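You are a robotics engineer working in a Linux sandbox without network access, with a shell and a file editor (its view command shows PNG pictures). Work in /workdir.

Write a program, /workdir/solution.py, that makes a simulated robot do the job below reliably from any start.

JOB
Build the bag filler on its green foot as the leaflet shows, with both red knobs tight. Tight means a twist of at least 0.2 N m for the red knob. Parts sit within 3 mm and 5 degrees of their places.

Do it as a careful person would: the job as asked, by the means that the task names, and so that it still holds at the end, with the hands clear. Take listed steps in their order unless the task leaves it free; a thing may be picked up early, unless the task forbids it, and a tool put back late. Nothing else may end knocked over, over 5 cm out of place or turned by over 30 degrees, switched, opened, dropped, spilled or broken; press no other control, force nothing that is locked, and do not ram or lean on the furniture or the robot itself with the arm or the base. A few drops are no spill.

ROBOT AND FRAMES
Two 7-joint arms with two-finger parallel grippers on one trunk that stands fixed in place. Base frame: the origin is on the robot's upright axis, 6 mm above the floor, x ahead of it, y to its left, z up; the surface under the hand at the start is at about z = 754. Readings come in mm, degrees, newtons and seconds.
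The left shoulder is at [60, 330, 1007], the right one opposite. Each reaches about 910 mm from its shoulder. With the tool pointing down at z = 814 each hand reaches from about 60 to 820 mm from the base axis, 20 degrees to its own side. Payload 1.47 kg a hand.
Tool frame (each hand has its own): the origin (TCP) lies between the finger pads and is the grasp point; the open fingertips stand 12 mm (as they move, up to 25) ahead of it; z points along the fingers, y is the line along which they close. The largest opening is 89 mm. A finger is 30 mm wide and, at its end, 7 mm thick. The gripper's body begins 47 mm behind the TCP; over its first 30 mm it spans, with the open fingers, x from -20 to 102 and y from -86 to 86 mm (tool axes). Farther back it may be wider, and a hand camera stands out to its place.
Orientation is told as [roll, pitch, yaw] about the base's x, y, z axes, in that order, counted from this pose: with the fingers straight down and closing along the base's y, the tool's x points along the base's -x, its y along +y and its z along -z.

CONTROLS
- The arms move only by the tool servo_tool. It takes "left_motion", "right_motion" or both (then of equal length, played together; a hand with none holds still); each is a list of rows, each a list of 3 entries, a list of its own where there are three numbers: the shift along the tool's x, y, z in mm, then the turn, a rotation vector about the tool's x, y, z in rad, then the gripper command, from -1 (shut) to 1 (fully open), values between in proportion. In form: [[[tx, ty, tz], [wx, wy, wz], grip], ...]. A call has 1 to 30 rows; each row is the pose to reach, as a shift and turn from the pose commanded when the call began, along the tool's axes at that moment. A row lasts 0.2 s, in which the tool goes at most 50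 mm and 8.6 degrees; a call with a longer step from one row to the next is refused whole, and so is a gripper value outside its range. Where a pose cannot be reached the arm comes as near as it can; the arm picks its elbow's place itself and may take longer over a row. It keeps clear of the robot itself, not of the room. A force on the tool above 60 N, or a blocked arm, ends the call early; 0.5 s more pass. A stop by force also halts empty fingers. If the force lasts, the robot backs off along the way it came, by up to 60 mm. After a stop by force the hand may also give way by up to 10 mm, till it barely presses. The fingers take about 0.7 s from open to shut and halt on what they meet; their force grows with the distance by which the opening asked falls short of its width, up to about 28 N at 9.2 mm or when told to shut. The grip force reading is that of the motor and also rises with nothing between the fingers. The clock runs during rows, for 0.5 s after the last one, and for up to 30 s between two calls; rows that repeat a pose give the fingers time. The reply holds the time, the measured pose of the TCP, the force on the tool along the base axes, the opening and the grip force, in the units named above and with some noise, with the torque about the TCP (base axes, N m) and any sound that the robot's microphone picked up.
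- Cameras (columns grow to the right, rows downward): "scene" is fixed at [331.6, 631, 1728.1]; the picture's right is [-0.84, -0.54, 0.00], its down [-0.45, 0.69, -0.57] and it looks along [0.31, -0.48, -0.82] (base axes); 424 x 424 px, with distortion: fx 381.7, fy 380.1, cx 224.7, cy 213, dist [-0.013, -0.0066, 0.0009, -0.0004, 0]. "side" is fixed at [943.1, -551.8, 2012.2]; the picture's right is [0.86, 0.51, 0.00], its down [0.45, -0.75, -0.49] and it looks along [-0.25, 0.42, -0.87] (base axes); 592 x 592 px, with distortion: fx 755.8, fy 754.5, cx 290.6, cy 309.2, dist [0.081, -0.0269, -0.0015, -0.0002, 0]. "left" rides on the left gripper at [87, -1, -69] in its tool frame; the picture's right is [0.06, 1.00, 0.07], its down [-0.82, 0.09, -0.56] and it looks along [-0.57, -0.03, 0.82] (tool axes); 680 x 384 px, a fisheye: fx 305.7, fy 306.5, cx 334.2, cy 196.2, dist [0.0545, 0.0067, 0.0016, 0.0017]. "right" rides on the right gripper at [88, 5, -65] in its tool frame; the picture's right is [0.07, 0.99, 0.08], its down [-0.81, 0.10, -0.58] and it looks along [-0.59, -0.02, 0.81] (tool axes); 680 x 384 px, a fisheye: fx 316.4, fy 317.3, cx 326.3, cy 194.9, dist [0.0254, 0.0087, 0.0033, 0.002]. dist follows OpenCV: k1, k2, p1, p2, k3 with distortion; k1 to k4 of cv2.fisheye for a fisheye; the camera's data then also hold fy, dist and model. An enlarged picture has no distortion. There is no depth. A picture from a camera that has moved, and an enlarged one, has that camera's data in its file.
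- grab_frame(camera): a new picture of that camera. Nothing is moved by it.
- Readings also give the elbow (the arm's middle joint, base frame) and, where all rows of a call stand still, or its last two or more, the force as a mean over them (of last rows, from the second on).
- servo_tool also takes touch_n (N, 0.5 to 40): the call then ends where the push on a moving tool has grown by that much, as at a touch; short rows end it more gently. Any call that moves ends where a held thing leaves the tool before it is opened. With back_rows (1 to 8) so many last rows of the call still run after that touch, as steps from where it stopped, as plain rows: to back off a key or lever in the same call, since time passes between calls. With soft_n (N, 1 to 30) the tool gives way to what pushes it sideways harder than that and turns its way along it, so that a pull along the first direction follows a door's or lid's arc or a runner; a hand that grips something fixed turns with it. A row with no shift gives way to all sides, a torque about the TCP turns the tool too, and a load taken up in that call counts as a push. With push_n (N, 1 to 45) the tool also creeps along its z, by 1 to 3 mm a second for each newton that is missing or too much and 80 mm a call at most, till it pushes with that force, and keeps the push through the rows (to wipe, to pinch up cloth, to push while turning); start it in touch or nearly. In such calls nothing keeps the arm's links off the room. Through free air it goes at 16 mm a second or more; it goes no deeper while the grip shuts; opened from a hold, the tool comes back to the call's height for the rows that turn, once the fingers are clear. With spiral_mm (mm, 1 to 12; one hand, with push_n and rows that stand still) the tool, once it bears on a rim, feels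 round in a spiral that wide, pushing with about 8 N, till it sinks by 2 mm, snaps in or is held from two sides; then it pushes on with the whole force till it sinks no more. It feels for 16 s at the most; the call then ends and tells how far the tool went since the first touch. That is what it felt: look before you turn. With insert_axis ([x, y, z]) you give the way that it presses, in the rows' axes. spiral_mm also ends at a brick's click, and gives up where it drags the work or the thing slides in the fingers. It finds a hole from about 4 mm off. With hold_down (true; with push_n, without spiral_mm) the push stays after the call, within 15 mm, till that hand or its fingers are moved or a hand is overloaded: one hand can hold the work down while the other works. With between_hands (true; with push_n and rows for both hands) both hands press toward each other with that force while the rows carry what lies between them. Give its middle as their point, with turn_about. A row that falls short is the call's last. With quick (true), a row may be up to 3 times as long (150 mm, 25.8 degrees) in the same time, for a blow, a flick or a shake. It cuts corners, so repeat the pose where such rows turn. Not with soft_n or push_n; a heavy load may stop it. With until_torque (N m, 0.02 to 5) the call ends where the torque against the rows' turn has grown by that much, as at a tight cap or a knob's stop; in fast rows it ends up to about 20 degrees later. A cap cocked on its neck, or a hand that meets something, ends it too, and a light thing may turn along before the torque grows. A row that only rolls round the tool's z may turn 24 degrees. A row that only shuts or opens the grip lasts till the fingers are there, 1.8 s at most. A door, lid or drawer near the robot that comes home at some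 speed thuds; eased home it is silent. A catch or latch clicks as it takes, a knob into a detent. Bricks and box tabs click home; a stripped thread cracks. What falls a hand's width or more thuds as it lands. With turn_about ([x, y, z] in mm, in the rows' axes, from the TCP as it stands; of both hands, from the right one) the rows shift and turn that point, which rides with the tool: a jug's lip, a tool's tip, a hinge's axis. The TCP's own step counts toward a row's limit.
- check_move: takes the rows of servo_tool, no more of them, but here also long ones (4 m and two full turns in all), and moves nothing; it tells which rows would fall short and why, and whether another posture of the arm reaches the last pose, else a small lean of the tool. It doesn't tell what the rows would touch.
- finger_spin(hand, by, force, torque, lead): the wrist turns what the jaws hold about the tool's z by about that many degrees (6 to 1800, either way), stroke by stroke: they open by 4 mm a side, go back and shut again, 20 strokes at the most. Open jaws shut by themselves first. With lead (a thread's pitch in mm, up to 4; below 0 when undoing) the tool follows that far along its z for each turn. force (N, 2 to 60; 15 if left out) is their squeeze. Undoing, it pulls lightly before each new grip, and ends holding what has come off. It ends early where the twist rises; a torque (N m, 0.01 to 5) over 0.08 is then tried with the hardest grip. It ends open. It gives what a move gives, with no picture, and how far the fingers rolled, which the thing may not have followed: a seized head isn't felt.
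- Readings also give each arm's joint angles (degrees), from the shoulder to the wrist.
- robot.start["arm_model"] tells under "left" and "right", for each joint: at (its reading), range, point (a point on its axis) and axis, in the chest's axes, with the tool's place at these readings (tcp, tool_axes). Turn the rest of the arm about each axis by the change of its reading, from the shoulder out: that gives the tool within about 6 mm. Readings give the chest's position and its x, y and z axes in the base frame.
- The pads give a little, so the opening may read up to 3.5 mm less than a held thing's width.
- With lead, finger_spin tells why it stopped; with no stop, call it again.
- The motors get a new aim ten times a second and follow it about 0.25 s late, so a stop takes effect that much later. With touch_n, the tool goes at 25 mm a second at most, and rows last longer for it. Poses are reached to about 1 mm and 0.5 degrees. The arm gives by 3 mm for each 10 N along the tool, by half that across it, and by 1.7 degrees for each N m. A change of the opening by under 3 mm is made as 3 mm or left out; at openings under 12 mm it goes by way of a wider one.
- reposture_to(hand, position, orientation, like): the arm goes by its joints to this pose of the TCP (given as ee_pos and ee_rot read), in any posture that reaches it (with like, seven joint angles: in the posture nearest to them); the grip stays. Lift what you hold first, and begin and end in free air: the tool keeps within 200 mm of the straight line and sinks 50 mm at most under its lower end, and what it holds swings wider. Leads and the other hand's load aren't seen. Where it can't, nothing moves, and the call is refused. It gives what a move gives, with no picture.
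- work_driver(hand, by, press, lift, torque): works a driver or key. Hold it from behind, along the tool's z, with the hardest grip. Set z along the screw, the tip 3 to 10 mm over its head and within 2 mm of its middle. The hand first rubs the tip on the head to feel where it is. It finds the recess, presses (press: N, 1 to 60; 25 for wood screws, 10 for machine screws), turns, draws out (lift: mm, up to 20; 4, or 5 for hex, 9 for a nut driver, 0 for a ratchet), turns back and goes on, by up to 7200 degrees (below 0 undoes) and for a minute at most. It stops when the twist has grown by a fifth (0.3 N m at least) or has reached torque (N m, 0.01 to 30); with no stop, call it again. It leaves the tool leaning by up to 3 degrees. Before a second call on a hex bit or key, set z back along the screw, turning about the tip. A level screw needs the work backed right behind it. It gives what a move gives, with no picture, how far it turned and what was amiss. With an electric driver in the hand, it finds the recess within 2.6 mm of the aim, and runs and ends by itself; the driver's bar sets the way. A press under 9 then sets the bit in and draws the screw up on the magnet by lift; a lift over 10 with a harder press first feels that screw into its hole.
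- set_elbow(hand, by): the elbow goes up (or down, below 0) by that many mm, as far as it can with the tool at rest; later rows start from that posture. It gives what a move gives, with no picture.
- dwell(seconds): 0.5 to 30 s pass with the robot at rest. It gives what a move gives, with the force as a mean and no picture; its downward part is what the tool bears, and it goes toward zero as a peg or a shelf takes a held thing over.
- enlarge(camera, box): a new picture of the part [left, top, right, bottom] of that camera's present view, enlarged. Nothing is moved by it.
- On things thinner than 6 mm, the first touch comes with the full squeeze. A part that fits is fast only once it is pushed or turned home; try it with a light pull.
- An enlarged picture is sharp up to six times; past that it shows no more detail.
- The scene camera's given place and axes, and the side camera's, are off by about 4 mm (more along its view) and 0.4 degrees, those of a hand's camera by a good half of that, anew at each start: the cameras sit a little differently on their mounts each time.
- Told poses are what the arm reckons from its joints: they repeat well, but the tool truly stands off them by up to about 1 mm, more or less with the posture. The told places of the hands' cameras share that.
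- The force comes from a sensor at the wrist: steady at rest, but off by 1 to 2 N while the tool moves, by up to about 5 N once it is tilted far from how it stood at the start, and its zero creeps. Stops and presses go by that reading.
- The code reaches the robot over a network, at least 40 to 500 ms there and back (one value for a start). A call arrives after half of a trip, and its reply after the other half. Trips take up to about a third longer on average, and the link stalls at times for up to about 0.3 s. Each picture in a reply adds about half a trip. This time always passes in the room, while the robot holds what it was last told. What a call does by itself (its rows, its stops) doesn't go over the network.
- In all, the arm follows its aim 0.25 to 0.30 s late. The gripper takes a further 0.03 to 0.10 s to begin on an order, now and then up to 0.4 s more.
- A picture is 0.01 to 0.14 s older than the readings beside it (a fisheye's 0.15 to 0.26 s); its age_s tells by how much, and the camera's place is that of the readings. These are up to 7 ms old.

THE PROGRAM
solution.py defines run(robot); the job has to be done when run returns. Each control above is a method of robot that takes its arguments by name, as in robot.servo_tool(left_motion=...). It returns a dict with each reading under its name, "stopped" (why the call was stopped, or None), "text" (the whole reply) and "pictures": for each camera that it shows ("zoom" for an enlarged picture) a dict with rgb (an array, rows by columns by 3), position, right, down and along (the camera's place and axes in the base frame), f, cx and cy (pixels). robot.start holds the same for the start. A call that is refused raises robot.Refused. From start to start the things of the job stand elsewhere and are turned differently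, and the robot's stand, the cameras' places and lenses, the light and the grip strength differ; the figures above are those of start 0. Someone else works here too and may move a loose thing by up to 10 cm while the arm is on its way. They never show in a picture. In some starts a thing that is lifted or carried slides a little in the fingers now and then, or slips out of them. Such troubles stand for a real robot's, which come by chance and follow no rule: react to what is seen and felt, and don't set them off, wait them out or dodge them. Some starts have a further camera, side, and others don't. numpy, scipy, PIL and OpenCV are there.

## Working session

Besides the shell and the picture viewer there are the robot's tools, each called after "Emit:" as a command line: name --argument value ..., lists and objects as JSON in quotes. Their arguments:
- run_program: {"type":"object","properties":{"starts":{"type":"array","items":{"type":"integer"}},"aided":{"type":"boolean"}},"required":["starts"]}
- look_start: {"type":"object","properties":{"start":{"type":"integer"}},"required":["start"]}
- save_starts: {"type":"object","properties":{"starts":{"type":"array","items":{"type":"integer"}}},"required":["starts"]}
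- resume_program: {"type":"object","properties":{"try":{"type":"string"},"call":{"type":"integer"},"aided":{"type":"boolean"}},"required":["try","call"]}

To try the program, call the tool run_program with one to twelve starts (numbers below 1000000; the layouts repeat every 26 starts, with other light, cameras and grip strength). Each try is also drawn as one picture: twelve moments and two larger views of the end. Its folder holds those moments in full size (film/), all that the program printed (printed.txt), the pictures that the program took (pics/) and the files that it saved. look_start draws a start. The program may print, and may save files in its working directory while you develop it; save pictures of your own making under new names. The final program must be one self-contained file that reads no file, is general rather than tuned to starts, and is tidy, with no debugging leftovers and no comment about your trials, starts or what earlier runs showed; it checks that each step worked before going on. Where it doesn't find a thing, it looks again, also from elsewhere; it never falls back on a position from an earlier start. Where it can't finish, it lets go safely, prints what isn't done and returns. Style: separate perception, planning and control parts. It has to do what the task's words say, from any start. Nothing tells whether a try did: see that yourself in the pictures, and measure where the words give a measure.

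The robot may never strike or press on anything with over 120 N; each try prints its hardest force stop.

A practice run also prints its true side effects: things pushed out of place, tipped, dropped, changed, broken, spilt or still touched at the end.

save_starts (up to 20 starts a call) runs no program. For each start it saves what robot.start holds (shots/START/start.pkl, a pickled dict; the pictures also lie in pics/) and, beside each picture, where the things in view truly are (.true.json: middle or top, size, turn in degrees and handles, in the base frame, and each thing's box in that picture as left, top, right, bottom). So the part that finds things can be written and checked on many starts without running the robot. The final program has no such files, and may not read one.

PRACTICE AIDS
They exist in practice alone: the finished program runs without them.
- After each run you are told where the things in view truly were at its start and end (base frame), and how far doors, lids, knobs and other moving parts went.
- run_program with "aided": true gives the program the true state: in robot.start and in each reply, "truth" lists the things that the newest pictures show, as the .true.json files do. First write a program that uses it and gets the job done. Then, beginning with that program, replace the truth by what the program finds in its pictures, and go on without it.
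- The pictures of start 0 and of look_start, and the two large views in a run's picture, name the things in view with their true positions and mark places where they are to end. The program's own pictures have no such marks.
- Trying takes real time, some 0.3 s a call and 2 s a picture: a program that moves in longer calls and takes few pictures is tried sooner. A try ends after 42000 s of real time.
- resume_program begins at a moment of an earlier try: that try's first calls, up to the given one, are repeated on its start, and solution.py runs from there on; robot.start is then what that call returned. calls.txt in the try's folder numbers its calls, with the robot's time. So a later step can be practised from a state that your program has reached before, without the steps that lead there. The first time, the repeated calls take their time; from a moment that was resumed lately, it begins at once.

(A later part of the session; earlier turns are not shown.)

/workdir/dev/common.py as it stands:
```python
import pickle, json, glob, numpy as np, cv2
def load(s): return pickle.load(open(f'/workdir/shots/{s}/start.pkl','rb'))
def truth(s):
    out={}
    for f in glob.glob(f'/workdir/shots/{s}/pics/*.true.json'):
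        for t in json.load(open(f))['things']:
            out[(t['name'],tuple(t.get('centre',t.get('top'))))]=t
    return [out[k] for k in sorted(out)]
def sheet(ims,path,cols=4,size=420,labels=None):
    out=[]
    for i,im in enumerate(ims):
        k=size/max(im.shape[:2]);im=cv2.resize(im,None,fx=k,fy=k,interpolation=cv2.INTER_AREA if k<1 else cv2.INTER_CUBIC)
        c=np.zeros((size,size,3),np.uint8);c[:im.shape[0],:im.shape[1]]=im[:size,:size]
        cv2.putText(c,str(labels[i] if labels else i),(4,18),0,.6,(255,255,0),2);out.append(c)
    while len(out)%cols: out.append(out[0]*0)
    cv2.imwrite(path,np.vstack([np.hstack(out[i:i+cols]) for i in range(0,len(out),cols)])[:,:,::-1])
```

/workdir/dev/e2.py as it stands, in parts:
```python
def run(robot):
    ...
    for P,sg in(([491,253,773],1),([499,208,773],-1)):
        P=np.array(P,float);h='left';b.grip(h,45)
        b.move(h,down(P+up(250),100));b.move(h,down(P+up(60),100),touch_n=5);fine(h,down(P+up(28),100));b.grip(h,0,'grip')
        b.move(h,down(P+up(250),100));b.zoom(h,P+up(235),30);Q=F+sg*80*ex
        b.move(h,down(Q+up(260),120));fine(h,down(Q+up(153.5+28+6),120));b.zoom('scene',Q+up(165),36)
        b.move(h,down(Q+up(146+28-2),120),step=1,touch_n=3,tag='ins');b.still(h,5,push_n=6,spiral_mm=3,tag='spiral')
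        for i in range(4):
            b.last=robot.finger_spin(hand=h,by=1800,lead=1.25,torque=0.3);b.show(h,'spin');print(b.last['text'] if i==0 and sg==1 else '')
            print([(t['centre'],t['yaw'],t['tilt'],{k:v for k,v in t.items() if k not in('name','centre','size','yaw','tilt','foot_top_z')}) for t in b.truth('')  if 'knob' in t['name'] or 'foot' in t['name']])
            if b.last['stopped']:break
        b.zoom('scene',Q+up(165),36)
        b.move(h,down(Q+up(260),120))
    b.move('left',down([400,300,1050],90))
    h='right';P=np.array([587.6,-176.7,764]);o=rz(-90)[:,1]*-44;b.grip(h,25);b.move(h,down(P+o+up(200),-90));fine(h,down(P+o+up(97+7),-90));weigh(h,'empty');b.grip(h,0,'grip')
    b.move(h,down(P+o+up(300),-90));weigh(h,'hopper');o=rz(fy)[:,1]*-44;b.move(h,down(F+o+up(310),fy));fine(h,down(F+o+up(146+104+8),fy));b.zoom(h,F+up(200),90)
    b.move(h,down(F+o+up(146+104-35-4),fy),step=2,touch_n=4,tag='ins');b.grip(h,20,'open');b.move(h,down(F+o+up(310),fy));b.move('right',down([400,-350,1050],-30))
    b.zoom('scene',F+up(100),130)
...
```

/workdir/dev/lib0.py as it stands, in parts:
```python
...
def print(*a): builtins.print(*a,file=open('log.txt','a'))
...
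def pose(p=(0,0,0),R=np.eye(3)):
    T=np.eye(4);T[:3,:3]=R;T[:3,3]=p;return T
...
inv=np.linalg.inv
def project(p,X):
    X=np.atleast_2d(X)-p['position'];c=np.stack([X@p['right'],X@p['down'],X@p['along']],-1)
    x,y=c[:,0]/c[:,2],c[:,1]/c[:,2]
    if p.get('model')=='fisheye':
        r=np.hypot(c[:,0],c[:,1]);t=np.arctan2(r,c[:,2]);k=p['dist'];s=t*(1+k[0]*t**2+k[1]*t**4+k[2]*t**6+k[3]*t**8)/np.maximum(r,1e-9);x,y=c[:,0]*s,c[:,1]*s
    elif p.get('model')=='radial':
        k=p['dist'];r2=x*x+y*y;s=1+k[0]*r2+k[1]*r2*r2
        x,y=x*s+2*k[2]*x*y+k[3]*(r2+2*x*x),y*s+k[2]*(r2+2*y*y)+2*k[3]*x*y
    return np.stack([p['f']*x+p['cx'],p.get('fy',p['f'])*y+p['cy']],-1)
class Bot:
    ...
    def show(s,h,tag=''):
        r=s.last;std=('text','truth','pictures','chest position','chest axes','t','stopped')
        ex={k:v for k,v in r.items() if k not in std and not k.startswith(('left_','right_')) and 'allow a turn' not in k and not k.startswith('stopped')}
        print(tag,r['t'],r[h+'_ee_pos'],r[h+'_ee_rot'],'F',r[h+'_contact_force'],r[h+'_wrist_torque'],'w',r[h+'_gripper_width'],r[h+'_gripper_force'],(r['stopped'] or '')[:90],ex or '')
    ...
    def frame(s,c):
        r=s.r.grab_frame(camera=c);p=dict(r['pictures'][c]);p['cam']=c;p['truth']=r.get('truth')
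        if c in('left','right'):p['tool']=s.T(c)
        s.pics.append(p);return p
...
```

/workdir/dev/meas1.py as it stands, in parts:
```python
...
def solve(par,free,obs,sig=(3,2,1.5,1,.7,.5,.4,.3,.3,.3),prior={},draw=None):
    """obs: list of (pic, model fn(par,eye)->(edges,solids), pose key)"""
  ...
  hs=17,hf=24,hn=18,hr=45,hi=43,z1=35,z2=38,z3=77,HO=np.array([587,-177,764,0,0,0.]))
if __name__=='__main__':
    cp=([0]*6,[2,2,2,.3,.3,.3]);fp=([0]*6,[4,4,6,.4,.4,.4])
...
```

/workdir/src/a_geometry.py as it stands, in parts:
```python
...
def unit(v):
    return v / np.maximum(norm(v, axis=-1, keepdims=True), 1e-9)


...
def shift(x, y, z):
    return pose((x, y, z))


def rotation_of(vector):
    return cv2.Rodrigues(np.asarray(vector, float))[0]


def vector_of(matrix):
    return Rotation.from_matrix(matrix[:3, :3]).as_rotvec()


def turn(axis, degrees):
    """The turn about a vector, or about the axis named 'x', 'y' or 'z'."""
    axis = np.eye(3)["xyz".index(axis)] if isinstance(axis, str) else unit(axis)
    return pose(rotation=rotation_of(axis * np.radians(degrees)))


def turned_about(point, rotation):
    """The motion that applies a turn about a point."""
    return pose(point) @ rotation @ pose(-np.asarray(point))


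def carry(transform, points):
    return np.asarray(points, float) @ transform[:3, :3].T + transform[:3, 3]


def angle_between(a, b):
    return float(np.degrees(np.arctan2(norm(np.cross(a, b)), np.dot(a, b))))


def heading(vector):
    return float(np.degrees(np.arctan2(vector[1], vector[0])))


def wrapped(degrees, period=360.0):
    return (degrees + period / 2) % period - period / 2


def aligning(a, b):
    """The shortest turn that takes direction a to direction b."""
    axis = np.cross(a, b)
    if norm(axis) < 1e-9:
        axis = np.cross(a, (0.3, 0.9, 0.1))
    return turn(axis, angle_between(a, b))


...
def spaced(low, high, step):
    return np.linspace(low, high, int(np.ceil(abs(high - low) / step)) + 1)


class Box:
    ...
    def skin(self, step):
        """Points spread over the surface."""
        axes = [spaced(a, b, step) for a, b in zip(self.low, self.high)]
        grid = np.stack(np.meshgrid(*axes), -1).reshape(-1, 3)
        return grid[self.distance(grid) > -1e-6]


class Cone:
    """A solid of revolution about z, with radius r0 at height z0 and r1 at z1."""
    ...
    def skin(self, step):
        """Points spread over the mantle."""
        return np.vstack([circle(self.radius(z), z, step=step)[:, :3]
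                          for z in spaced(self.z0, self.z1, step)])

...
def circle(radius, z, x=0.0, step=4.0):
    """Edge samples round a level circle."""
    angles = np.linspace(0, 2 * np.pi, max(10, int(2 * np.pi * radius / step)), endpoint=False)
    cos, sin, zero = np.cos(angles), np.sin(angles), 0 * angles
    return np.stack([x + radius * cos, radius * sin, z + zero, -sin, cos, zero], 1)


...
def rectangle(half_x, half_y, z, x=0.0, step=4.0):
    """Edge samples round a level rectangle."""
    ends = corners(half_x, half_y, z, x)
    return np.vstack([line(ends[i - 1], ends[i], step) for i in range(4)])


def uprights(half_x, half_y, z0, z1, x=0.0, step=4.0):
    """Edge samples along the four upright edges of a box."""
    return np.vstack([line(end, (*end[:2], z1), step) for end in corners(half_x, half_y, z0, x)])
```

View /workdir/dev/z.jpg

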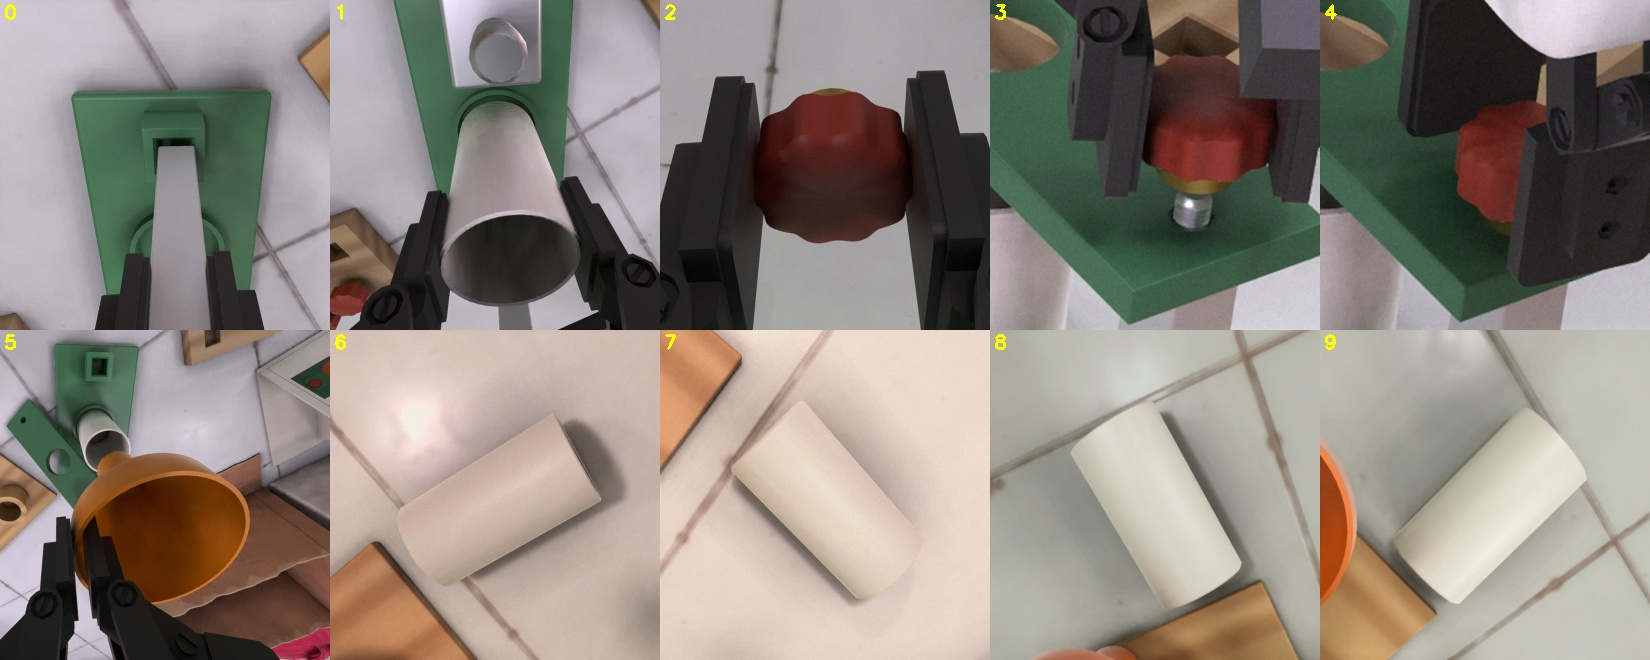

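```bash
cd /workdir/src; cat > b_shapes.py <<'E'
# =============================================================================================
# Shapes of the parts, of their holders and of the gripper
# =============================================================================================

SLAB_TOP, RING_TOP, SOCKET_TOP = 12.0, 19.0, 37.0
SOCKET_X = 80.0
LEG_BODY, LEG_LENGTH = 124.0, 141.5
PLATE_THICKNESS = 10.0
SPOUT_LENGTH = 35.0
THREAD_PITCH = 1.25
FINGER_WIDTH, FULL_OPENING = 30.0, 89.0

# Least and most hue (degrees), least and most saturation, in a picture with a white table.
GREEN, RED, ORANGE = (75, 195, 0.12, 1), (-40, 18, 0.35, 1), (3, 48, 0.6, 1)
WOOD, PALE = (5, 55, 0.2, 0.85), (-60, 300, 0, 0.3)


class Shape:
    """A rigid thing: its solids, its sharp edges, its colour and the ways in which it rests.

    patches are points that show its colour from all sides; period is the turn about z after
    which it is the same (0 if round); rests are (tilt, height of its centre over the table),
    the usual one first.
    """

    def __init__(self, name, solids, edges, colour=PALE, patches=(), centre=0.0, period=360, rests=()):
        self.name, self.solids, self.edges = name, solids, np.vstack(edges)
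        self.colour, self.patches = colour, np.array(patches, float).reshape(-1, 3)
        self.centre, self.period, self.rests = UP * centre, period, rests
        self.radius = max(norm(self.edges[:, :3] - self.centre, axis=1))
        step = np.clip(self.radius / 9, 6, 25)
        self.skin = np.vstack([solid.skin(step) for solid in solids])

    def distance(self, points):
        return np.min([solid.distance(points) for solid in self.solids], 0)

    def blocks(self, points, eye):
        return np.any([solid.blocks(points, eye) for solid in self.solids], 0)

    def outline(self, eye):
        """The edge samples that show from the eye, both in the shape's own frame."""
        flanks = [solid.flanks(eye, 3.0) for solid in self.solids if isinstance(solid, Cone)]
        edges = np.vstack([self.edges] + flanks)
        across = norm(np.cross(edges[:, 3:], unit(eye - edges[:, :3])), axis=1)
        thinned = (np.arange(len(edges)) * 0.618) % 1 < 1.5 * across - 0.1
        return edges[thinned & ~self.blocks(edges[:, :3], eye)]

    def resting(self, x, y, table, rest, yaw):
        tilt, height = rest
        return shift(x, y, table + height) @ turn("z", yaw) @ turn("y", tilt) @ pose(-self.centre)


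def patches(xs, ys, zs):
    return list(itertools.product(xs, ys, zs))


def foot_shape():
    solids = [Box((-104.6, -54.6, 0), (104.6, 54.6, 11.2))]
    edges = [rectangle(104.6, 54.6, z, step=8) for z in (1.2, 11.2)]
    edges += [circle(radius, RING_TOP) for radius in (28.3, 32.0)]
    for x in (-SOCKET_X, SOCKET_X):
        solids.append(Box((x - 15.9, -15.9, 0), (x + 15.9, 15.9, 35.5)))
        edges += [rectangle(half, half, z, x, 3) for half, z in
                  ((15.85, SOCKET_TOP), (10.65, SOCKET_TOP), (9.25, 35.5))]
        edges.append(uprights(15.85, 15.85, SLAB_TOP, SOCKET_TOP, x))
    return Shape("foot", solids, edges, GREEN, patches((-90, -45, 0, 45, 90), (-42, 42), (10,)),
                 centre=12, period=180, rests=[(0, 12)])


def leg_shape():
    solids = [Box((-9, -9, 0), (9, 9, LEG_BODY)), Cone(3.85, LEG_BODY, 3.85, LEG_LENGTH - 1.5)]
    edges = [rectangle(8.85, 8.85, z, step=2.5) for z in (0.1, LEG_BODY)]
    edges += [uprights(8.85, 8.85, 0, LEG_BODY, step=5), circle(3.0, LEG_LENGTH)]
    return Shape("leg", solids, edges, PALE, patches((0,), (0,), (70, 85, 100, 110, 120)),
                 centre=70, period=90, rests=[(0, 75), (90, 11), (78, 24), (102, 22)])


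def cup_shape():
    edges = [circle(25.9, 0.2), circle(25.9, 99), circle(23.9, 99)]
    return Shape("cup", [Cone(25.95, 0, 25.95, 99)], edges, PALE, patches((-12, 12), (-12, 12), (50, 85)),
                 centre=49.5, period=0, rests=[(0, 56), (90, 27), (180, 52)])


def plate_shape():
    edges = [rectangle(95, 25.95, z, step=6) for z in (0, PLATE_THICKNESS)]
    edges += [circle(18, PLATE_THICKNESS, step=3)]
    edges += [circle(4.65, PLATE_THICKNESS, x, 1.6) for x in (-SOCKET_X, SOCKET_X)]
    return Shape("plate", [Box((-95, -26, 0), (95, 26, PLATE_THICKNESS))], edges, GREEN,
                 patches((-84, -60, -35, 35, 60, 84), (-15, 15), (9,)),
                 centre=5, period=180, rests=[(0, 21), (0, 6), (15, 30), (-15, 30)])


def knob_shape():
    angles = np.linspace(0, 2 * np.pi, 60, endpoint=False)

    def lobes(at, z):
        radius = 14.7 + 0.7 * np.cos(10 * at)
        return np.stack([radius * np.cos(at), radius * np.sin(at), z + 0 * at], 1)

    edges = [np.hstack([lobes(angles, z), unit(lobes(angles + 0.15, z) - lobes(angles - 0.15, z))])
             for z in (8.5, 18.5)]
    solids = [Cone(10, 0, 10, 8.5), Cone(14.7, 8.5, 14.7, 18.5)]
    return Shape("knob", solids, edges + [circle(10, 0)], RED, patches((-7, 0, 7), (-7, 0, 7), (15,)),
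                 centre=12, period=36, rests=[(0, 30), (0, 12), (70, 14), (180, 9)])


def hopper_shape():
    solids = [Cone(16.5, 0, 16.5, SPOUT_LENGTH), Cone(24, SPOUT_LENGTH, 24, 38),
              Cone(19, 38, 44.9, 77), Cone(44.9, 77, 44.9, 97)]
    edges = [circle(44.9, 97), circle(42.85, 97), circle(16.5, 0), circle(24, SPOUT_LENGTH), circle(24, 38)]
    return Shape("hopper", solids, edges, ORANGE, patches((-23, 0, 23), (-23, 0, 23), (84,)),
                 centre=60, period=0, rests=[(0, 68), (70, 36), (180, 39), (35, 60)])


def block_shape():
    edges = [rectangle(64.7, 49.7, z, step=6) for z in (0.5, 19.7)]
    return Shape("leg block", [Box((-64.7, -49.7, 0), (64.7, 49.7, 19.7))], edges, WOOD,
                 patches((-55, -18, 18, 55), (-40, 0, 40), (18,)), centre=10, period=180, rests=[(0, 10)])


def board_shape():
    edges = [rectangle(99.7, 99.7, z, step=8) for z in (0.5, 7.7)]
    return Shape("hopper board", [Box((-99.7, -99.7, 0), (99.7, 99.7, 7.7))], edges, WOOD,
                 patches((-85, -30, 30, 85), (-85, -30, 30, 85), (7,)), centre=4, period=90, rests=[(0, 4)])


def stand_shape():
    edges = [circle(26, 38), circle(18, 38), circle(26, 0)]
    return Shape("hopper stand", [Cone(26, 0, 26, 38)], edges, WOOD, circle(22, 37, step=15)[:, :3],
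                 centre=19, period=0, rests=[(0, 27)])


FOOT, LEG, CUP, PLATE = foot_shape(), leg_shape(), cup_shape(), plate_shape()
KNOB, HOPPER = knob_shape(), hopper_shape()
BLOCK, BOARD, STAND = block_shape(), board_shape(), stand_shape()


def fingertip(opening):
    """How far the fingertips stand ahead of the TCP; the fingers swing on links."""
    return float(np.sqrt(55.0 ** 2 - (opening / 2 - 9) ** 2) - 29.7)


def gripper_boxes(opening):
    """The room that the gripper takes, in the tool frame: fingers first, then links and body."""
    tip, inner = fingertip(opening), opening / 2
    boxes = []
    for width, thickness, front, back in ((15, 7.5, 0, 44), (16.5, 14, 20, 52)):
        boxes += [Box((-width, side * inner, tip - back), (width, side * (inner + thickness), tip - front))
                  for side in (-1, 1)]
    boxes += [Box((-17, side * inner, -60), (17, side * (inner + 30), tip - 46)) for side in (-1, 1)]
    span = max(inner + 42, 68)
    return boxes + [Box((-20, -span, -100), (20, span, -47)), Box((-30, -55, -110), (30, 55, -70)),
                    Box((-52, -55, -180), (40, 55, -92))]


E
cat > c_vision.py <<'E'
# =============================================================================================
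# Perception: pictures, edge fits and searches
# =============================================================================================

EDGE_DIRECTIONS = 12


def camera_pose(picture):
    axes = np.stack([picture["right"], picture["down"], picture["along"]], 1)
    return pose(picture["position"], Rotation.from_matrix(axes).as_matrix())


def white_of(rgb):
    """The colour that the white table has in a wide picture of it."""
    pixels = rgb[::4, ::4].reshape(-1, 3).astype(float)
    least = pixels.min(1)
    white = np.median(pixels[(least >= np.percentile(least, 45)) & (least <= np.percentile(least, 75))], 0)
    return white / white.mean()


class View:
    """A picture with its camera. screens are (solids, pose) that are known to block the view."""

    def __init__(self, picture, camera, white, screens=()):
        self.picture, self.camera, self.screens = picture, camera, list(screens)
        self.eye = camera[:3, 3]
        self.size = np.array(picture["rgb"].shape[1::-1])
        self.focal = np.array([picture["f"], picture.get("fy", picture["f"])])
        self.middle = np.array([picture["cx"], picture["cy"]])
        self.fisheye = picture.get("model") == "fisheye"
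        rgb = cv2.GaussianBlur(picture["rgb"].astype(np.float32), (0, 0), 0.6 if self.fisheye else 1.0)
        self.hsv = cv2.cvtColor((rgb / white).astype(np.float32), cv2.COLOR_RGB2HSV)
        self.slopes = [cv2.Sobel(rgb, -1, *order) / 8 for order in ((1, 0), (0, 1))]
        steepness = np.hypot(*[norm(slope, axis=-1) for slope in self.slopes])
        self.faintest = max(0.7, 1.6 * float(np.median(steepness[rgb.max(-1) > 60])))
        self._distances = None

    def project(self, points):
        local = (np.asarray(points) - self.eye) @ self.camera[:3, :3]
        if not self.fisheye:
            return local[..., :2] / np.maximum(local[..., 2:], 1.0) * self.focal + self.middle
        angle = np.arctan2(norm(local[..., :2], axis=-1, keepdims=True), local[..., 2:])
        bent = angle * np.polyval([*self.picture["dist"][::-1], 1], np.minimum(angle, 1.4) ** 2)
        return unit(local[..., :2]) * bent * self.focal + self.middle

    def jacobian(self, points):
        """Pixels per mm: for each point, 3 directions in the room by 2 in the picture."""
        return (self.project(points[:, None] + 0.1 * np.eye(3)) - self.project(points)[:, None]) / 0.1

    def inside(self, pixels, border=3):
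        return ((pixels >= border) & (pixels < self.size - 1 - border)).all(-1)

    def shows(self, points, screens=()):
        visible = self.inside(self.project(points))
        for solids, where in [*self.screens, *screens]:
            back = inv(where)
            local, eye = carry(back, points), carry(back, self.eye)
            for solid in solids:
                visible &= ~solid.blocks(local, eye)
        return visible

    def mask(self, colour):
        hue, saturation = (self.hsv[..., 0] + 60) % 360 - 60, self.hsv[..., 1]
        return ((hue >= colour[0]) & (hue <= colour[1]) & (saturation >= colour[2])
                & (saturation <= colour[3]) & (self.hsv[..., 2] > 25))

    def lookup(self, image, pixels):
        at = np.clip(np.rint(pixels).astype(int), 0, self.size - 1)
        return image[at[..., 1], at[..., 0]]

    def probe(self, pixels, normals, reach):
        """Offsets and strengths (0 to 1) of the edges that cross each normal within reach."""
        steps = np.arange(-reach - 1, reach + 2)
        tangents = normals[:, ::-1] * (-1, 1)
        spots = pixels[:, None] + steps[:, None] * normals[:, None]
        slopes = np.zeros((2, *spots.shape[:2], 3))
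        for aside in (-1, 0, 1):
            at = (spots + aside * (1.0 if self.fisheye else 2.0) * tangents[:, None]).astype(np.float32)
            slopes += [cv2.remap(slope, at, None, cv2.INTER_LINEAR) / 3 for slope in self.slopes]
        across, along = [norm(np.einsum("dnsc,nd->nsc", slopes, way), axis=-1) for way in (normals, tangents)]
        before, here, after = across[:, :-2], across[:, 1:-1], across[:, 2:]
        peak = (here > before) & (here >= after) & (here > self.faintest) & (along[:, 1:-1] < 0.55 * here)
        offsets = steps[1:-1] + peak * (after - before) / np.maximum(2 * (2 * here - before - after), 1e-6)
        return offsets, peak * here / (here + 8)

    def edge_distances(self):
        """For each direction of an edge's normal, each pixel's distance to the next such edge."""
        if self._distances is None:
            dx, dy = self.slopes
            edges = cv2.Canny(*[(16 * slope).astype(np.int16) for slope in self.slopes],
                              14 * self.faintest, 28 * self.faintest, L2gradient=True) > 0
            angle = np.degrees(np.arctan2(2 * (dx * dy).sum(-1), (dx * dx - dy * dy).sum(-1))) / 2
            kinds = [edges & (abs(wrapped(angle - 180 * k / EDGE_DIRECTIONS, 180)) < 19)
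                     for k in range(EDGE_DIRECTIONS)]
            self._distances = np.stack([cv2.distanceTransform(np.uint8(~kind), cv2.DIST_L2, 3) for kind in kinds])
        return self._distances


class Trace:
    """The edges of some bodies (shape, pose) as they should appear in a view."""

    def __init__(self, view, bodies, screens=(), clipped=True):
        outlines = [(shape.outline(carry(inv(where), view.eye)), where) for shape, where in bodies]
        points = np.vstack([carry(where, edges[:, :3]) for edges, where in outlines])
        tangents = np.vstack([edges[:, 3:] @ where[:3, :3].T for edges, where in outlines])
        self.whole = len(points)
        if clipped:
            mutual = [(shape.solids, where) for shape, where in bodies] if len(bodies) > 1 else []
            visible = view.shows(points, [*screens, *mutual])
            points, tangents = points[visible], tangents[visible]
        self.view, self.points, self.pixels = view, points, view.project(points)
        self.jacobian = view.jacobian(points)
        self.normals = unit(np.einsum("ni,nij->nj", tangents, self.jacobian))[:, ::-1] * (-1, 1)
        self.gradient = np.einsum("nij,nj->ni", self.jacobian, self.normals)
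        self.scale = norm(self.gradient, axis=1)

    def matches(self, slack=0.35):
        """For each sample, how closely (0 to 1) an edge of the picture runs along it."""
        if not len(self.points):
            return np.zeros(0)
        width = np.maximum(slack * self.scale, 0.9)[:, None]
        offsets, strengths = self.view.probe(self.pixels, self.normals, int(2.5 * width.max()) + 1)
        return ((strengths > 0) * np.exp(-0.5 * (offsets / width) ** 4)).max(1)


def align(bodies, views, pivot, freedom, spread, screens=()):
    """The rigid motion that lays the bodies' edges on those in the views.

    freedom tells how far they are expected to be off, along (mm) and about (degrees) the axes
    of the pose pivot. Edges are first sought about spread mm away, then ever closer.
    """
    stiffness = np.diag(1 / np.r_[freedom[:3], np.radians(freedom[3:])] ** 2)
    state, motion = np.zeros(6), np.eye(4)
    for width in [*np.geomspace(spread, 0.25, 2 + int(3 * np.log(spread / 0.25))), 0.2]:
        probes = []
        for view in views:
            trace = Trace(view, [(shape, motion @ where) for shape, where in bodies], screens)
            if len(trace.points) > 5:
                sigma = np.clip(width * trace.scale, 0.8, 30)[:, None]
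                lever = np.cross(trace.points - (motion @ pivot)[:3, 3], trace.gradient)
                rows = np.hstack([trace.gradient @ pivot[:3, :3], lever @ pivot[:3, :3]])
                probes.append((rows, sigma, *view.probe(trace.pixels, trace.normals, int(2.5 * sigma.max()) + 1)))
        step = np.zeros(6)
        for _ in range(4):
            matrix, vector = stiffness.copy(), -stiffness @ state
            for rows, sigma, offsets, strengths in probes:
                weights = strengths * np.exp(-0.5 * ((offsets - (rows @ step)[:, None]) / sigma) ** 2)
                total = weights.sum(1) + 1e-9
                trust = total / (total + 0.1) / (4 * sigma[:, 0] ** 2)
                matrix += rows.T @ (rows * trust[:, None])
                vector += rows.T @ (trust * (weights * offsets).sum(1) / total)
            step = np.linalg.solve(matrix, vector)
        state = np.r_[state[:3] + step[:3], vector_of(rotation_of(step[3:]) @ rotation_of(state[3:]))]
        motion = pivot @ pose(state[:3], rotation_of(state[3:])) @ inv(pivot)
    return motion


def fit(shape, where, views, spread=3.0, freedom=(6, 6, 6, 5, 5, 10), screens=()):
    """The pose near a given one at which a shape agrees best with the views."""
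    return align([(shape, where)], views, pose(carry(where, shape.centre)), freedom, spread, screens) @ where


def support(shape, where, views, screens=()):
    """How well the views bear out a pose (0 to 1), and how many outlines' worth they show of it."""
    score = shown = 0.0
    for view in views:
        trace = Trace(view, [(shape, where)], screens)
        if len(trace.points) > 5:
            spots = carry(where, shape.patches)
            spots = spots[view.shows(spots, screens)]
            coloured = (view.lookup(view.mask(shape.colour), view.project(spots)).sum() + 1) / (len(spots) + 1)
            score += trace.matches().sum() / trace.whole * min(1.0, 0.2 + 1.6 * coloured)
            shown += len(trace.points) / trace.whole
    return score / max(shown, 1e-6), shown


def guesses(shape, rest, view, table, area, count):
    """The likeliest poses of a shape at rest within an area (x0, y0, x1, y1), from one view."""
    step = float(np.clip(shape.radius / 20, 2.5, 6))
    period = shape.period if rest[0] in (0, 180) else 360
    yaws = spaced(0, period, min(15, np.degrees(2 * step / shape.radius)))[:-1] if period else [0]
    if shape is LEG and rest[0] == 0:
        yaws = yaws[::2]
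    tile = 24 * step
    ticks = np.arange(-tile / 2, tile / 2, step)
    grid = np.stack(np.meshgrid(ticks, ticks), -1).reshape(-1, 2)
    mask, distances = view.mask(shape.colour), view.edge_distances()
    found = []
    for x, y in itertools.product(*[np.arange(area[i], area[i + 2], tile) + tile / 2 for i in (0, 1)]):
        shifts = grid[view.inside(view.project(np.c_[grid + (x, y), np.full(len(grid), table + rest[1])]))]
        for yaw in yaws if len(shifts) else []:
            where = shape.resting(x, y, table, rest, yaw)
            spots = carry(where, shape.patches)
            pixels = view.project(spots)[:, None] + shifts @ view.jacobian(spots)[:, :2]
            likely = shifts[view.lookup(mask, pixels).mean(0) >= 0.4]
            if not len(likely):
                continue
            trace = Trace(view, [(shape, where)], clipped=False)
            some = np.linspace(0, len(trace.points) - 1, 64).astype(int)
            pixels = trace.pixels[some, None] + likely @ trace.jacobian[some, :2]
            at = np.clip(np.rint(pixels).astype(int), 0, view.size - 1)
            angles = np.arctan2(trace.normals[some, 1], trace.normals[some, 0])
            kinds = np.rint(angles / np.pi * EDGE_DIRECTIONS).astype(int)[:, None]
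            reach = 1.3 + 1.1 * step * trace.scale[some, None]
            along, across = [np.maximum(1 - distances[k % EDGE_DIRECTIONS, at[..., 1], at[..., 0]] / reach, 0).mean(0)
                             for k in (kinds, kinds + EDGE_DIRECTIONS // 2)]
            scores = along - 0.4 * across
            found.append((scores.max(), shift(*likely[scores.argmax()], 0) @ where))
    chosen = []
    for score, where in sorted(found, key=lambda entry: -entry[0]):
        if score < 0.15 or len(chosen) == count:
            break
        if not any(alike(shape, where, other, 4 * step, 25) for other in chosen):
            chosen.append(where)
    return chosen


def misfit(shape, a, b):
    """Distance and angle between two poses of a shape, leaving out turns that don't show."""
    relative = inv(a) @ b
    tilt = angle_between(UP, relative[:3, 2])
    spin = heading((aligning(relative[:3, 2], UP) @ relative)[:3, 0])
    spin = wrapped(spin, shape.period) if shape.period else 0.0
    return float(norm(carry(relative, shape.centre) - shape.centre)), float(np.hypot(tilt, spin))


def alike(shape, a, b, distance, angle):
    off, turned = misfit(shape, a, b)
    return off <= distance and turned <= angle


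def search(shape, rests, views, table, area, screens=(), count=4):
    """Poses of a shape that the views bear out, as (support, pose), the best first."""
    found = []
    for view, rest in itertools.product(views, rests):
        for where in guesses(shape, rest, view, table, area, count):
            where = fit(shape, where, [view], 3.0, screens=screens)
            if support(shape, where, [view], screens)[0] < 0.4:
                continue
            if len(views) > 1:
                where = fit(shape, where, views, 4.0, screens=screens)
            score, shown = support(shape, where, views, screens)
            found.append((score * min(1.0, 0.5 + shown), where))
    return sorted(found, key=lambda entry: -entry[0])


E
cd ../dev; cat > build.sh <<'E'
#!/bin/bash
# assemble src/ into dev/sol.py (importable for offline tests)
cd /workdir; cat src/[a-z]_*.py > dev/sol.py
E
chmod +x build.sh; ./build.sh; cat > data.py <<'E'
import os; os.environ['OMP_NUM_THREADS']=os.environ['OPENBLAS_NUM_THREADS']='1'
from common import *
from sol import *
import time,sys
cv2.setNumThreads(1)
np.set_printoptions(suppress=True,precision=2,linewidth=170)
RUNS=sorted(glob.glob('/workdir/runs/007_*')+glob.glob('/workdir/runs/008_*'))
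NAMES={'green filler foot':(FOOT,18.5),'square leg':(LEG,70.75),'white bag cup':(CUP,49.5),'green bridge plate':(PLATE,5),'orange hopper':(HOPPER,48.5),'red knob':(KNOB,10.5),'leg block':(BLOCK,10),'hopper board':(BOARD,23)}
def loadrun(r):
    P=pickle.load(open(r+'/pics.pkl','rb'));tr={}
    for p in P:
        for t in p['truth'] or []:
            if not any(k[0]==t['name'] and norm(np.array(k[1])-t['centre'])<8 for k in tr): tr[t['name'],tuple(t['centre'])]=t
    W={p['cam']:white_of(p['rgb']) for p in P if p.get('tag')=='survey'}
    return P,list(tr.values()),W
def mkview(p,W,mount=None,screen=True):
    C=camera_pose(p)
    if mount is not None: C=C@mount[p['cam']]
    return View(p,C,W[p['cam']],[(gripper_boxes(p.get('w',0)),p['tool'])] if screen and 'tool' in p else [])
def overlay(view,bodies,screens=(),im=None):
    im=view.picture['rgb'].copy() if im is None else im
    for b in bodies:
        t=Trace(view,[b],screens)
        for u,m in zip(t.pixels,t.matches()): cv2.circle(im,tuple(int(x) for x in np.round(u*8)),4 if view.fisheye else 11,(0,255,255) if m>.5 else (255,0,255),-1,cv2.LINE_AA,3)
    return im
E
cat > t1.py <<'E'
from data import *
from multiprocessing import Pool
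def job(r):
    P,tr,W=loadrun(r);V=[mkview(p,W) for p in P if p.get('tag') in('survey','survey2') and 'tool' in p]
    table=[t for t in tr if 'foot' in t['name']][0]['foot_top_z'][0];out=r[-7:]+'\n';res={}
    for nm,(sh,cz) in NAMES.items():
        t0=time.time();T=[t for t in tr if t['name']==nm]
        F=search(sh,sh.rests[:2 if sh in(CUP,HOPPER) else 1],V,table,(400,-560,960,560));dt=time.time()-t0
        keep=[]
        for s,w in F:
            if not any(norm(carry(w,sh.centre)-carry(o,sh.centre))<15 for _,o in keep): keep.append((s,w))
        out+=f'  {sh.name} {dt:.0f}s:'
        for s,w in keep[:len(T)+1]:
            d=min([norm(carry(w,[0,0,cz])-t['centre']) for t in T] or [-1]);out+=f' {s:.2f}/{d:.0f}'
        res[nm]=keep
    pickle.dump(res,open(r+'/found.pkl','wb'))
    return out.replace('\n',' ')
if __name__=='__main__':
    for o in Pool(2).imap(job,RUNS[::int(sys.argv[1])]): print(o,flush=True)
E
time python3 t1.py 3
```

```text
start26   foot 1s: 0.77/2  leg 2s: 0.64/2 0.63/11 0.33/176  cup 20s: 0.72/806 0.59/192  plate 1s: 0.95/2 0.29/306  hopper 4s: 0.66/3 0.26/64  knob 1s: 0.76/2 0.70/2 0.31/188  leg block 2s: 0.61/4 0.52/424  hopper board 1s: 0.61/2 0.52/17
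start42   foot 1s: 0.68/4  leg 2s: 0.68/2 0.64/3 0.43/272  cup 22s: 0.49/165 0.48/8  plate 1s: 0.52/8 0.32/263  hopper 4s: 0.65/3 0.35/40  knob 1s: 0.79/2 0.69/2 0.31/185  leg block 3s: 0.62/3 0.43/444  hopper board 1s: 0.50/2 0.45/416
start55   foot 3s: 0.78/3  leg 4s: 0.64/8 0.59/3 0.40/209  cup 50s: 0.58/6 0.56/136  plate 3s: 0.90/4 0.23/209  hopper 10s: 0.64/6 0.26/85  knob 1s: 0.88/2 0.80/3 0.33/239  leg block 5s: 0.75/2 0.53/23  hopper board 2s: 0.70/4 0.45/22
start59   foot 3s: 0.62/3  leg 4s: 0.67/5 0.58/2 0.32/202  cup 49s: 0.53/896 0.42/632  plate 3s: 0.66/9  hopper 9s: 0.47/8  knob 1s: 0.79/4 0.75/3 0.28/382  leg block 5s: 0.76/4 0.42/20  hopper board 2s: 0.50/7 0.41/67
start63   foot 3s: 0.72/1  leg 4s: 0.65/1 0.62/3 0.33/412  cup 51s: 0.54/6 0.54/261  plate 3s: 0.72/1 0.26/277  hopper 11s: 0.66/1 0.24/46  knob 2s: 0.73/2 0.73/2 0.30/376  leg block 5s: 0.69/0 0.49/21  hopper board 2s: 0.71/1 0.47/56
start74   foot 3s: 0.64/2  leg 4s: 0.48/321 0.47/3 0.45/3  cup 51s: 0.62/1 0.53/191  plate 3s: 0.84/2  hopper 9s: 0.57/2 0.28/59  knob 1s: 0.52/8 0.45/4 0.22/364  leg block 5s: 0.51/430 0.51/4  hopper board 2s: 0.64/2 0.41/57
real	3m13.158s
user	6m21.150s
sys	0m0.371s
```

```bash
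cd /workdir/dev; cat > bundle.py <<'E'
from data import *
from multiprocessing import Pool
def six(v): return pose(v[:3],rotation_of(v[3:6]))
def job(r):
    P,tr,W=loadrun(r);table=[t for t in tr if 'foot' in t['name']][0]['foot_top_z'][0];M={};out=r[-7:];poses={}
    for h in('left','right'):
        objs=[]
        for tag in('square leg','foot','plate','orange','cup'):
            pics=[p for p in P if p.get('tag')==tag and p['cam']==h]
            if not pics: continue
            sh,cz=[v for k,v in NAMES.items() if tag in k][0];at=pics[0]['at'];V=[mkview(p,W) for p in pics]
            F=search(sh,sh.rests[:2 if sh in(CUP,HOPPER) else 1],V,table,(at[0]-30,at[1]-30,at[0]+29,at[1]+29),count=2)
            if not F: out+=' MISS '+tag;continue
            objs.append([sh,F[0][1],cz,at,V+[mkview(p,W) for p in P if p.get('tag') in('survey','survey2') and p['cam']==h],tag])
        m=np.zeros(6);n=6+6*len(objs)
        for width in(1.5,1.5,1,1,.7,.7,.5,.5,.3,.3,.2,.2,.2):
            A=np.zeros((n,n));b=np.zeros(n);k=1/np.r_[[2.5]*3,[np.radians(.25)]*3]**2;A[:6,:6]+=np.diag(k);b[:6]-=k*m
            for i,(sh,T,cz,at,V,_) in enumerate(objs):
                c=carry(T,[0,0,cz]);sl=slice(6+6*i,12+6*i);A[sl,sl]+=np.diag([4,4,4,1,1,1]);b[6+6*i:9+6*i]+=4*(at-c)
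                for v in V:
                    v.camera=camera_pose(v.picture)@six(m);v.eye=v.camera[:3,3];t=Trace(v,[(sh,T)])
                    if len(t.points)<5: continue
                    sg=np.clip(width*t.scale,.8,30)[:,None];o,s=v.probe(t.pixels,t.normals,int(2.5*sg.max())+1);w=s*np.exp(-.5*(o/sg)**2);tot=w.sum(1)+1e-9;tr_=tot/(tot+.1)/(4*sg[:,0]**2)
                    J=np.zeros((len(tot),n));J[:,sl]=np.hstack([t.gradient,np.cross(t.points-c,t.gradient)]);R=v.camera[:3,:3];J[:,:6]=-np.hstack([t.gradient@R,np.cross(t.points-v.eye,t.gradient)@R])
                    A+=J.T@(J*tr_[:,None]);b+=J.T@(tr_*(w*o).sum(1)/tot)
            x=np.linalg.solve(A,b);m+=x[:6]
            for i,o in enumerate(objs): o[1]=turned_about(carry(o[1],[0,0,o[2]]),six(x[6+6*i:12+6*i]))@o[1]
        M[h]=six(m);sd=np.sqrt(np.diag(inv(A)))
        out+=f' | {m[:3]} {np.degrees(m[3:])} e{max(norm(carry(o[1],[0,0,o[2]])-o[3]) for o in objs):.1f} s'+' '.join(f'{support(o[0],o[1],o[4][:2])[0]:.2f}' for o in objs)
        for o in objs: poses[o[5]]=o[1]
    pickle.dump((M,poses),open(r+'/mount.pkl','wb'));return out
if __name__=='__main__':
    for o in Pool(2).imap(job,RUNS): print(o,flush=True)
E
time python3 bundle.py
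cat > fing0.py <<'E'
from data import *
ims=[]
for r in RUNS[5:7]:
    P,tr,W=loadrun(r);M,_=pickle.load(open(r+'/mount.pkl','rb'))
    for p in P:
        if p.get('tag') in('open','shut') and p['cam']=='left':
            v=mkview(p,W,M);k=12;y0=0 if p['tag']=='shut' else 45
            ys,zs=np.meshgrid(np.arange(40*k)/k-20+y0,35-np.arange(60*k)/k)
            uv=v.project(carry(p['tool'],np.stack([0*ys+15,ys,zs],-1))).astype(np.float32)
            im=cv2.remap(p['rgb'],uv,None,cv2.INTER_CUBIC);im=(255*(im/255)**.5).astype(np.uint8);g=im.copy()
            g[:,::5*k]=(0,0,255);g[::5*k]=(0,0,255);g[35*k]=(255,255,0);g[:,20*k]=(255,255,0);ims.append(cv2.addWeighted(im,.6,g,.4,0))
cv2.imwrite('z.jpg',np.hstack(ims[:3])[:,:,::-1])
E
python3 fing0.py
```

```text
start26 | [-1.25 -0.91 -3.14] [-0.25  0.11  0.15] e1.0 s0.73 0.90 | [-0.45  0.99 -2.64] [-0.09  0.07  0.19] e1.6 s0.86 0.98 0.91
start32 | [-0.18 -0.9  -0.08] [-0.5   0.08 -0.3 ] e1.2 s0.74 0.88 | [-1.42  2.3   3.06] [-0.19 -0.03 -0.16] e0.8 s0.96 0.99 0.96
start34 | [-3.46 -1.77 -3.98] [-0.23  0.39 -0.03] e1.1 s0.65 0.90 | [-0.58  0.91  0.48] [-0.13  0.23 -0.11] e1.4 s0.88 0.98 0.88
start42 | [-0.38 -3.29 -3.62] [-0.31  0.17  0.  ] e0.8 s0.67 0.82 | [-0.83 -0.31  1.44] [-0.31  0.16  0.17] e1.7 s0.89 0.86 0.88
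start51 | [ 0.12  0.3  -0.02] [-0.09  0.25  0.04] e1.0 s0.71 0.86 | [ 0.15 -1.7   1.54] [-0.19  0.09  0.4 ] e1.1 s0.83 0.99 0.95
start53 | [-1.18 -0.58 -0.38] [-0.04  0.13  0.11] e1.1 s0.73 0.88 | [-0.95 -0.66  7.5 ] [0.16 0.18 0.01] e0.9 s0.95 0.98 0.97
start55 | [-0.16  0.42 -6.34] [-0.16 -0.18 -0.07] e2.2 s0.70 0.89 | [ 1.06 -0.08 -1.88] [-0.16  0.11  0.21] e1.1 s0.90 0.97 0.97
start56 | [-0.8  -0.2   2.13] [-0.41  0.17  0.28] e2.1 s0.68 0.92 | [-0.59 -1.9   1.  ] [-0.12  0.24  0.28] e1.0 s0.89 0.98 0.93
start57 | [0.68 0.33 1.92] [-0.18 -0.16  0.28] e0.8 s0.71 0.86 | [ 0.7  -1.6  -0.65] [-0.06  0.23 -0.1 ] e0.9 s0.92 0.97 0.94
start59 | [-1.26 -3.68  1.52] [-0.34 -0.06  0.42] e0.8 s0.67 0.88 | [-1.35 -2.45 -6.46] [0.04 0.17 0.09] e0.9 s0.86 0.98 0.97
start61 | [ 0.71 -0.41 -0.3 ] [-0.16  0.34 -0.16] e0.9 s0.68 0.85 | [1.15 0.18 0.61] [-0.04  0.07 -0.26] e0.8 s0.88 0.98 0.88
start62 | [-1.37 -0.61 -1.23] [-0.12  0.23  0.12] e1.0 s0.81 0.84 | [-1.69 -2.52  0.41] [-0.31  0.22 -0.06] e1.4 s0.90 0.99 0.97
start63 | [-1.6  -0.82 -2.  ] [-0.21  0.12  0.06] e0.9 s0.73 0.91 | [-0.65 -1.56  0.81] [ 0.07  0.28 -0.07] e1.9 s0.93 0.98 0.93
start67 | [-1.12  0.49 -4.74] [ 0.12  0.17 -0.19] e1.0 s0.73 0.83 | [ 0.15  1.39 -0.32] [-0.35  0.27 -0.01] e1.4 s0.96 0.99 0.91
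start69 | [-1.03 -4.    1.81] [-0.25  0.26  0.17] e1.1 s0.78 0.92 | [-0.13 -0.34  1.85] [0.13 0.21 0.15] e0.9 s0.95 0.98 0.93
start74 | [-0.2  -0.04 -1.34] [-0.26 -0.05 -0.25] e1.1 s0.73 0.92 | [-3.41 -4.03 -1.74] [-0.44  0.3   0.16] e1.0 s0.95 0.97 0.84
start76 | [-1.23 -1.28  3.17] [-0.21  0.2  -0.15] e0.7 s0.83 0.83 | [-1.84  1.48 -5.46] [-0.19  0.44 -0.25] e1.8 s0.84 0.34 0.74
real	0m38.585s
user	1m10.073s
sys	0m2.530s
```

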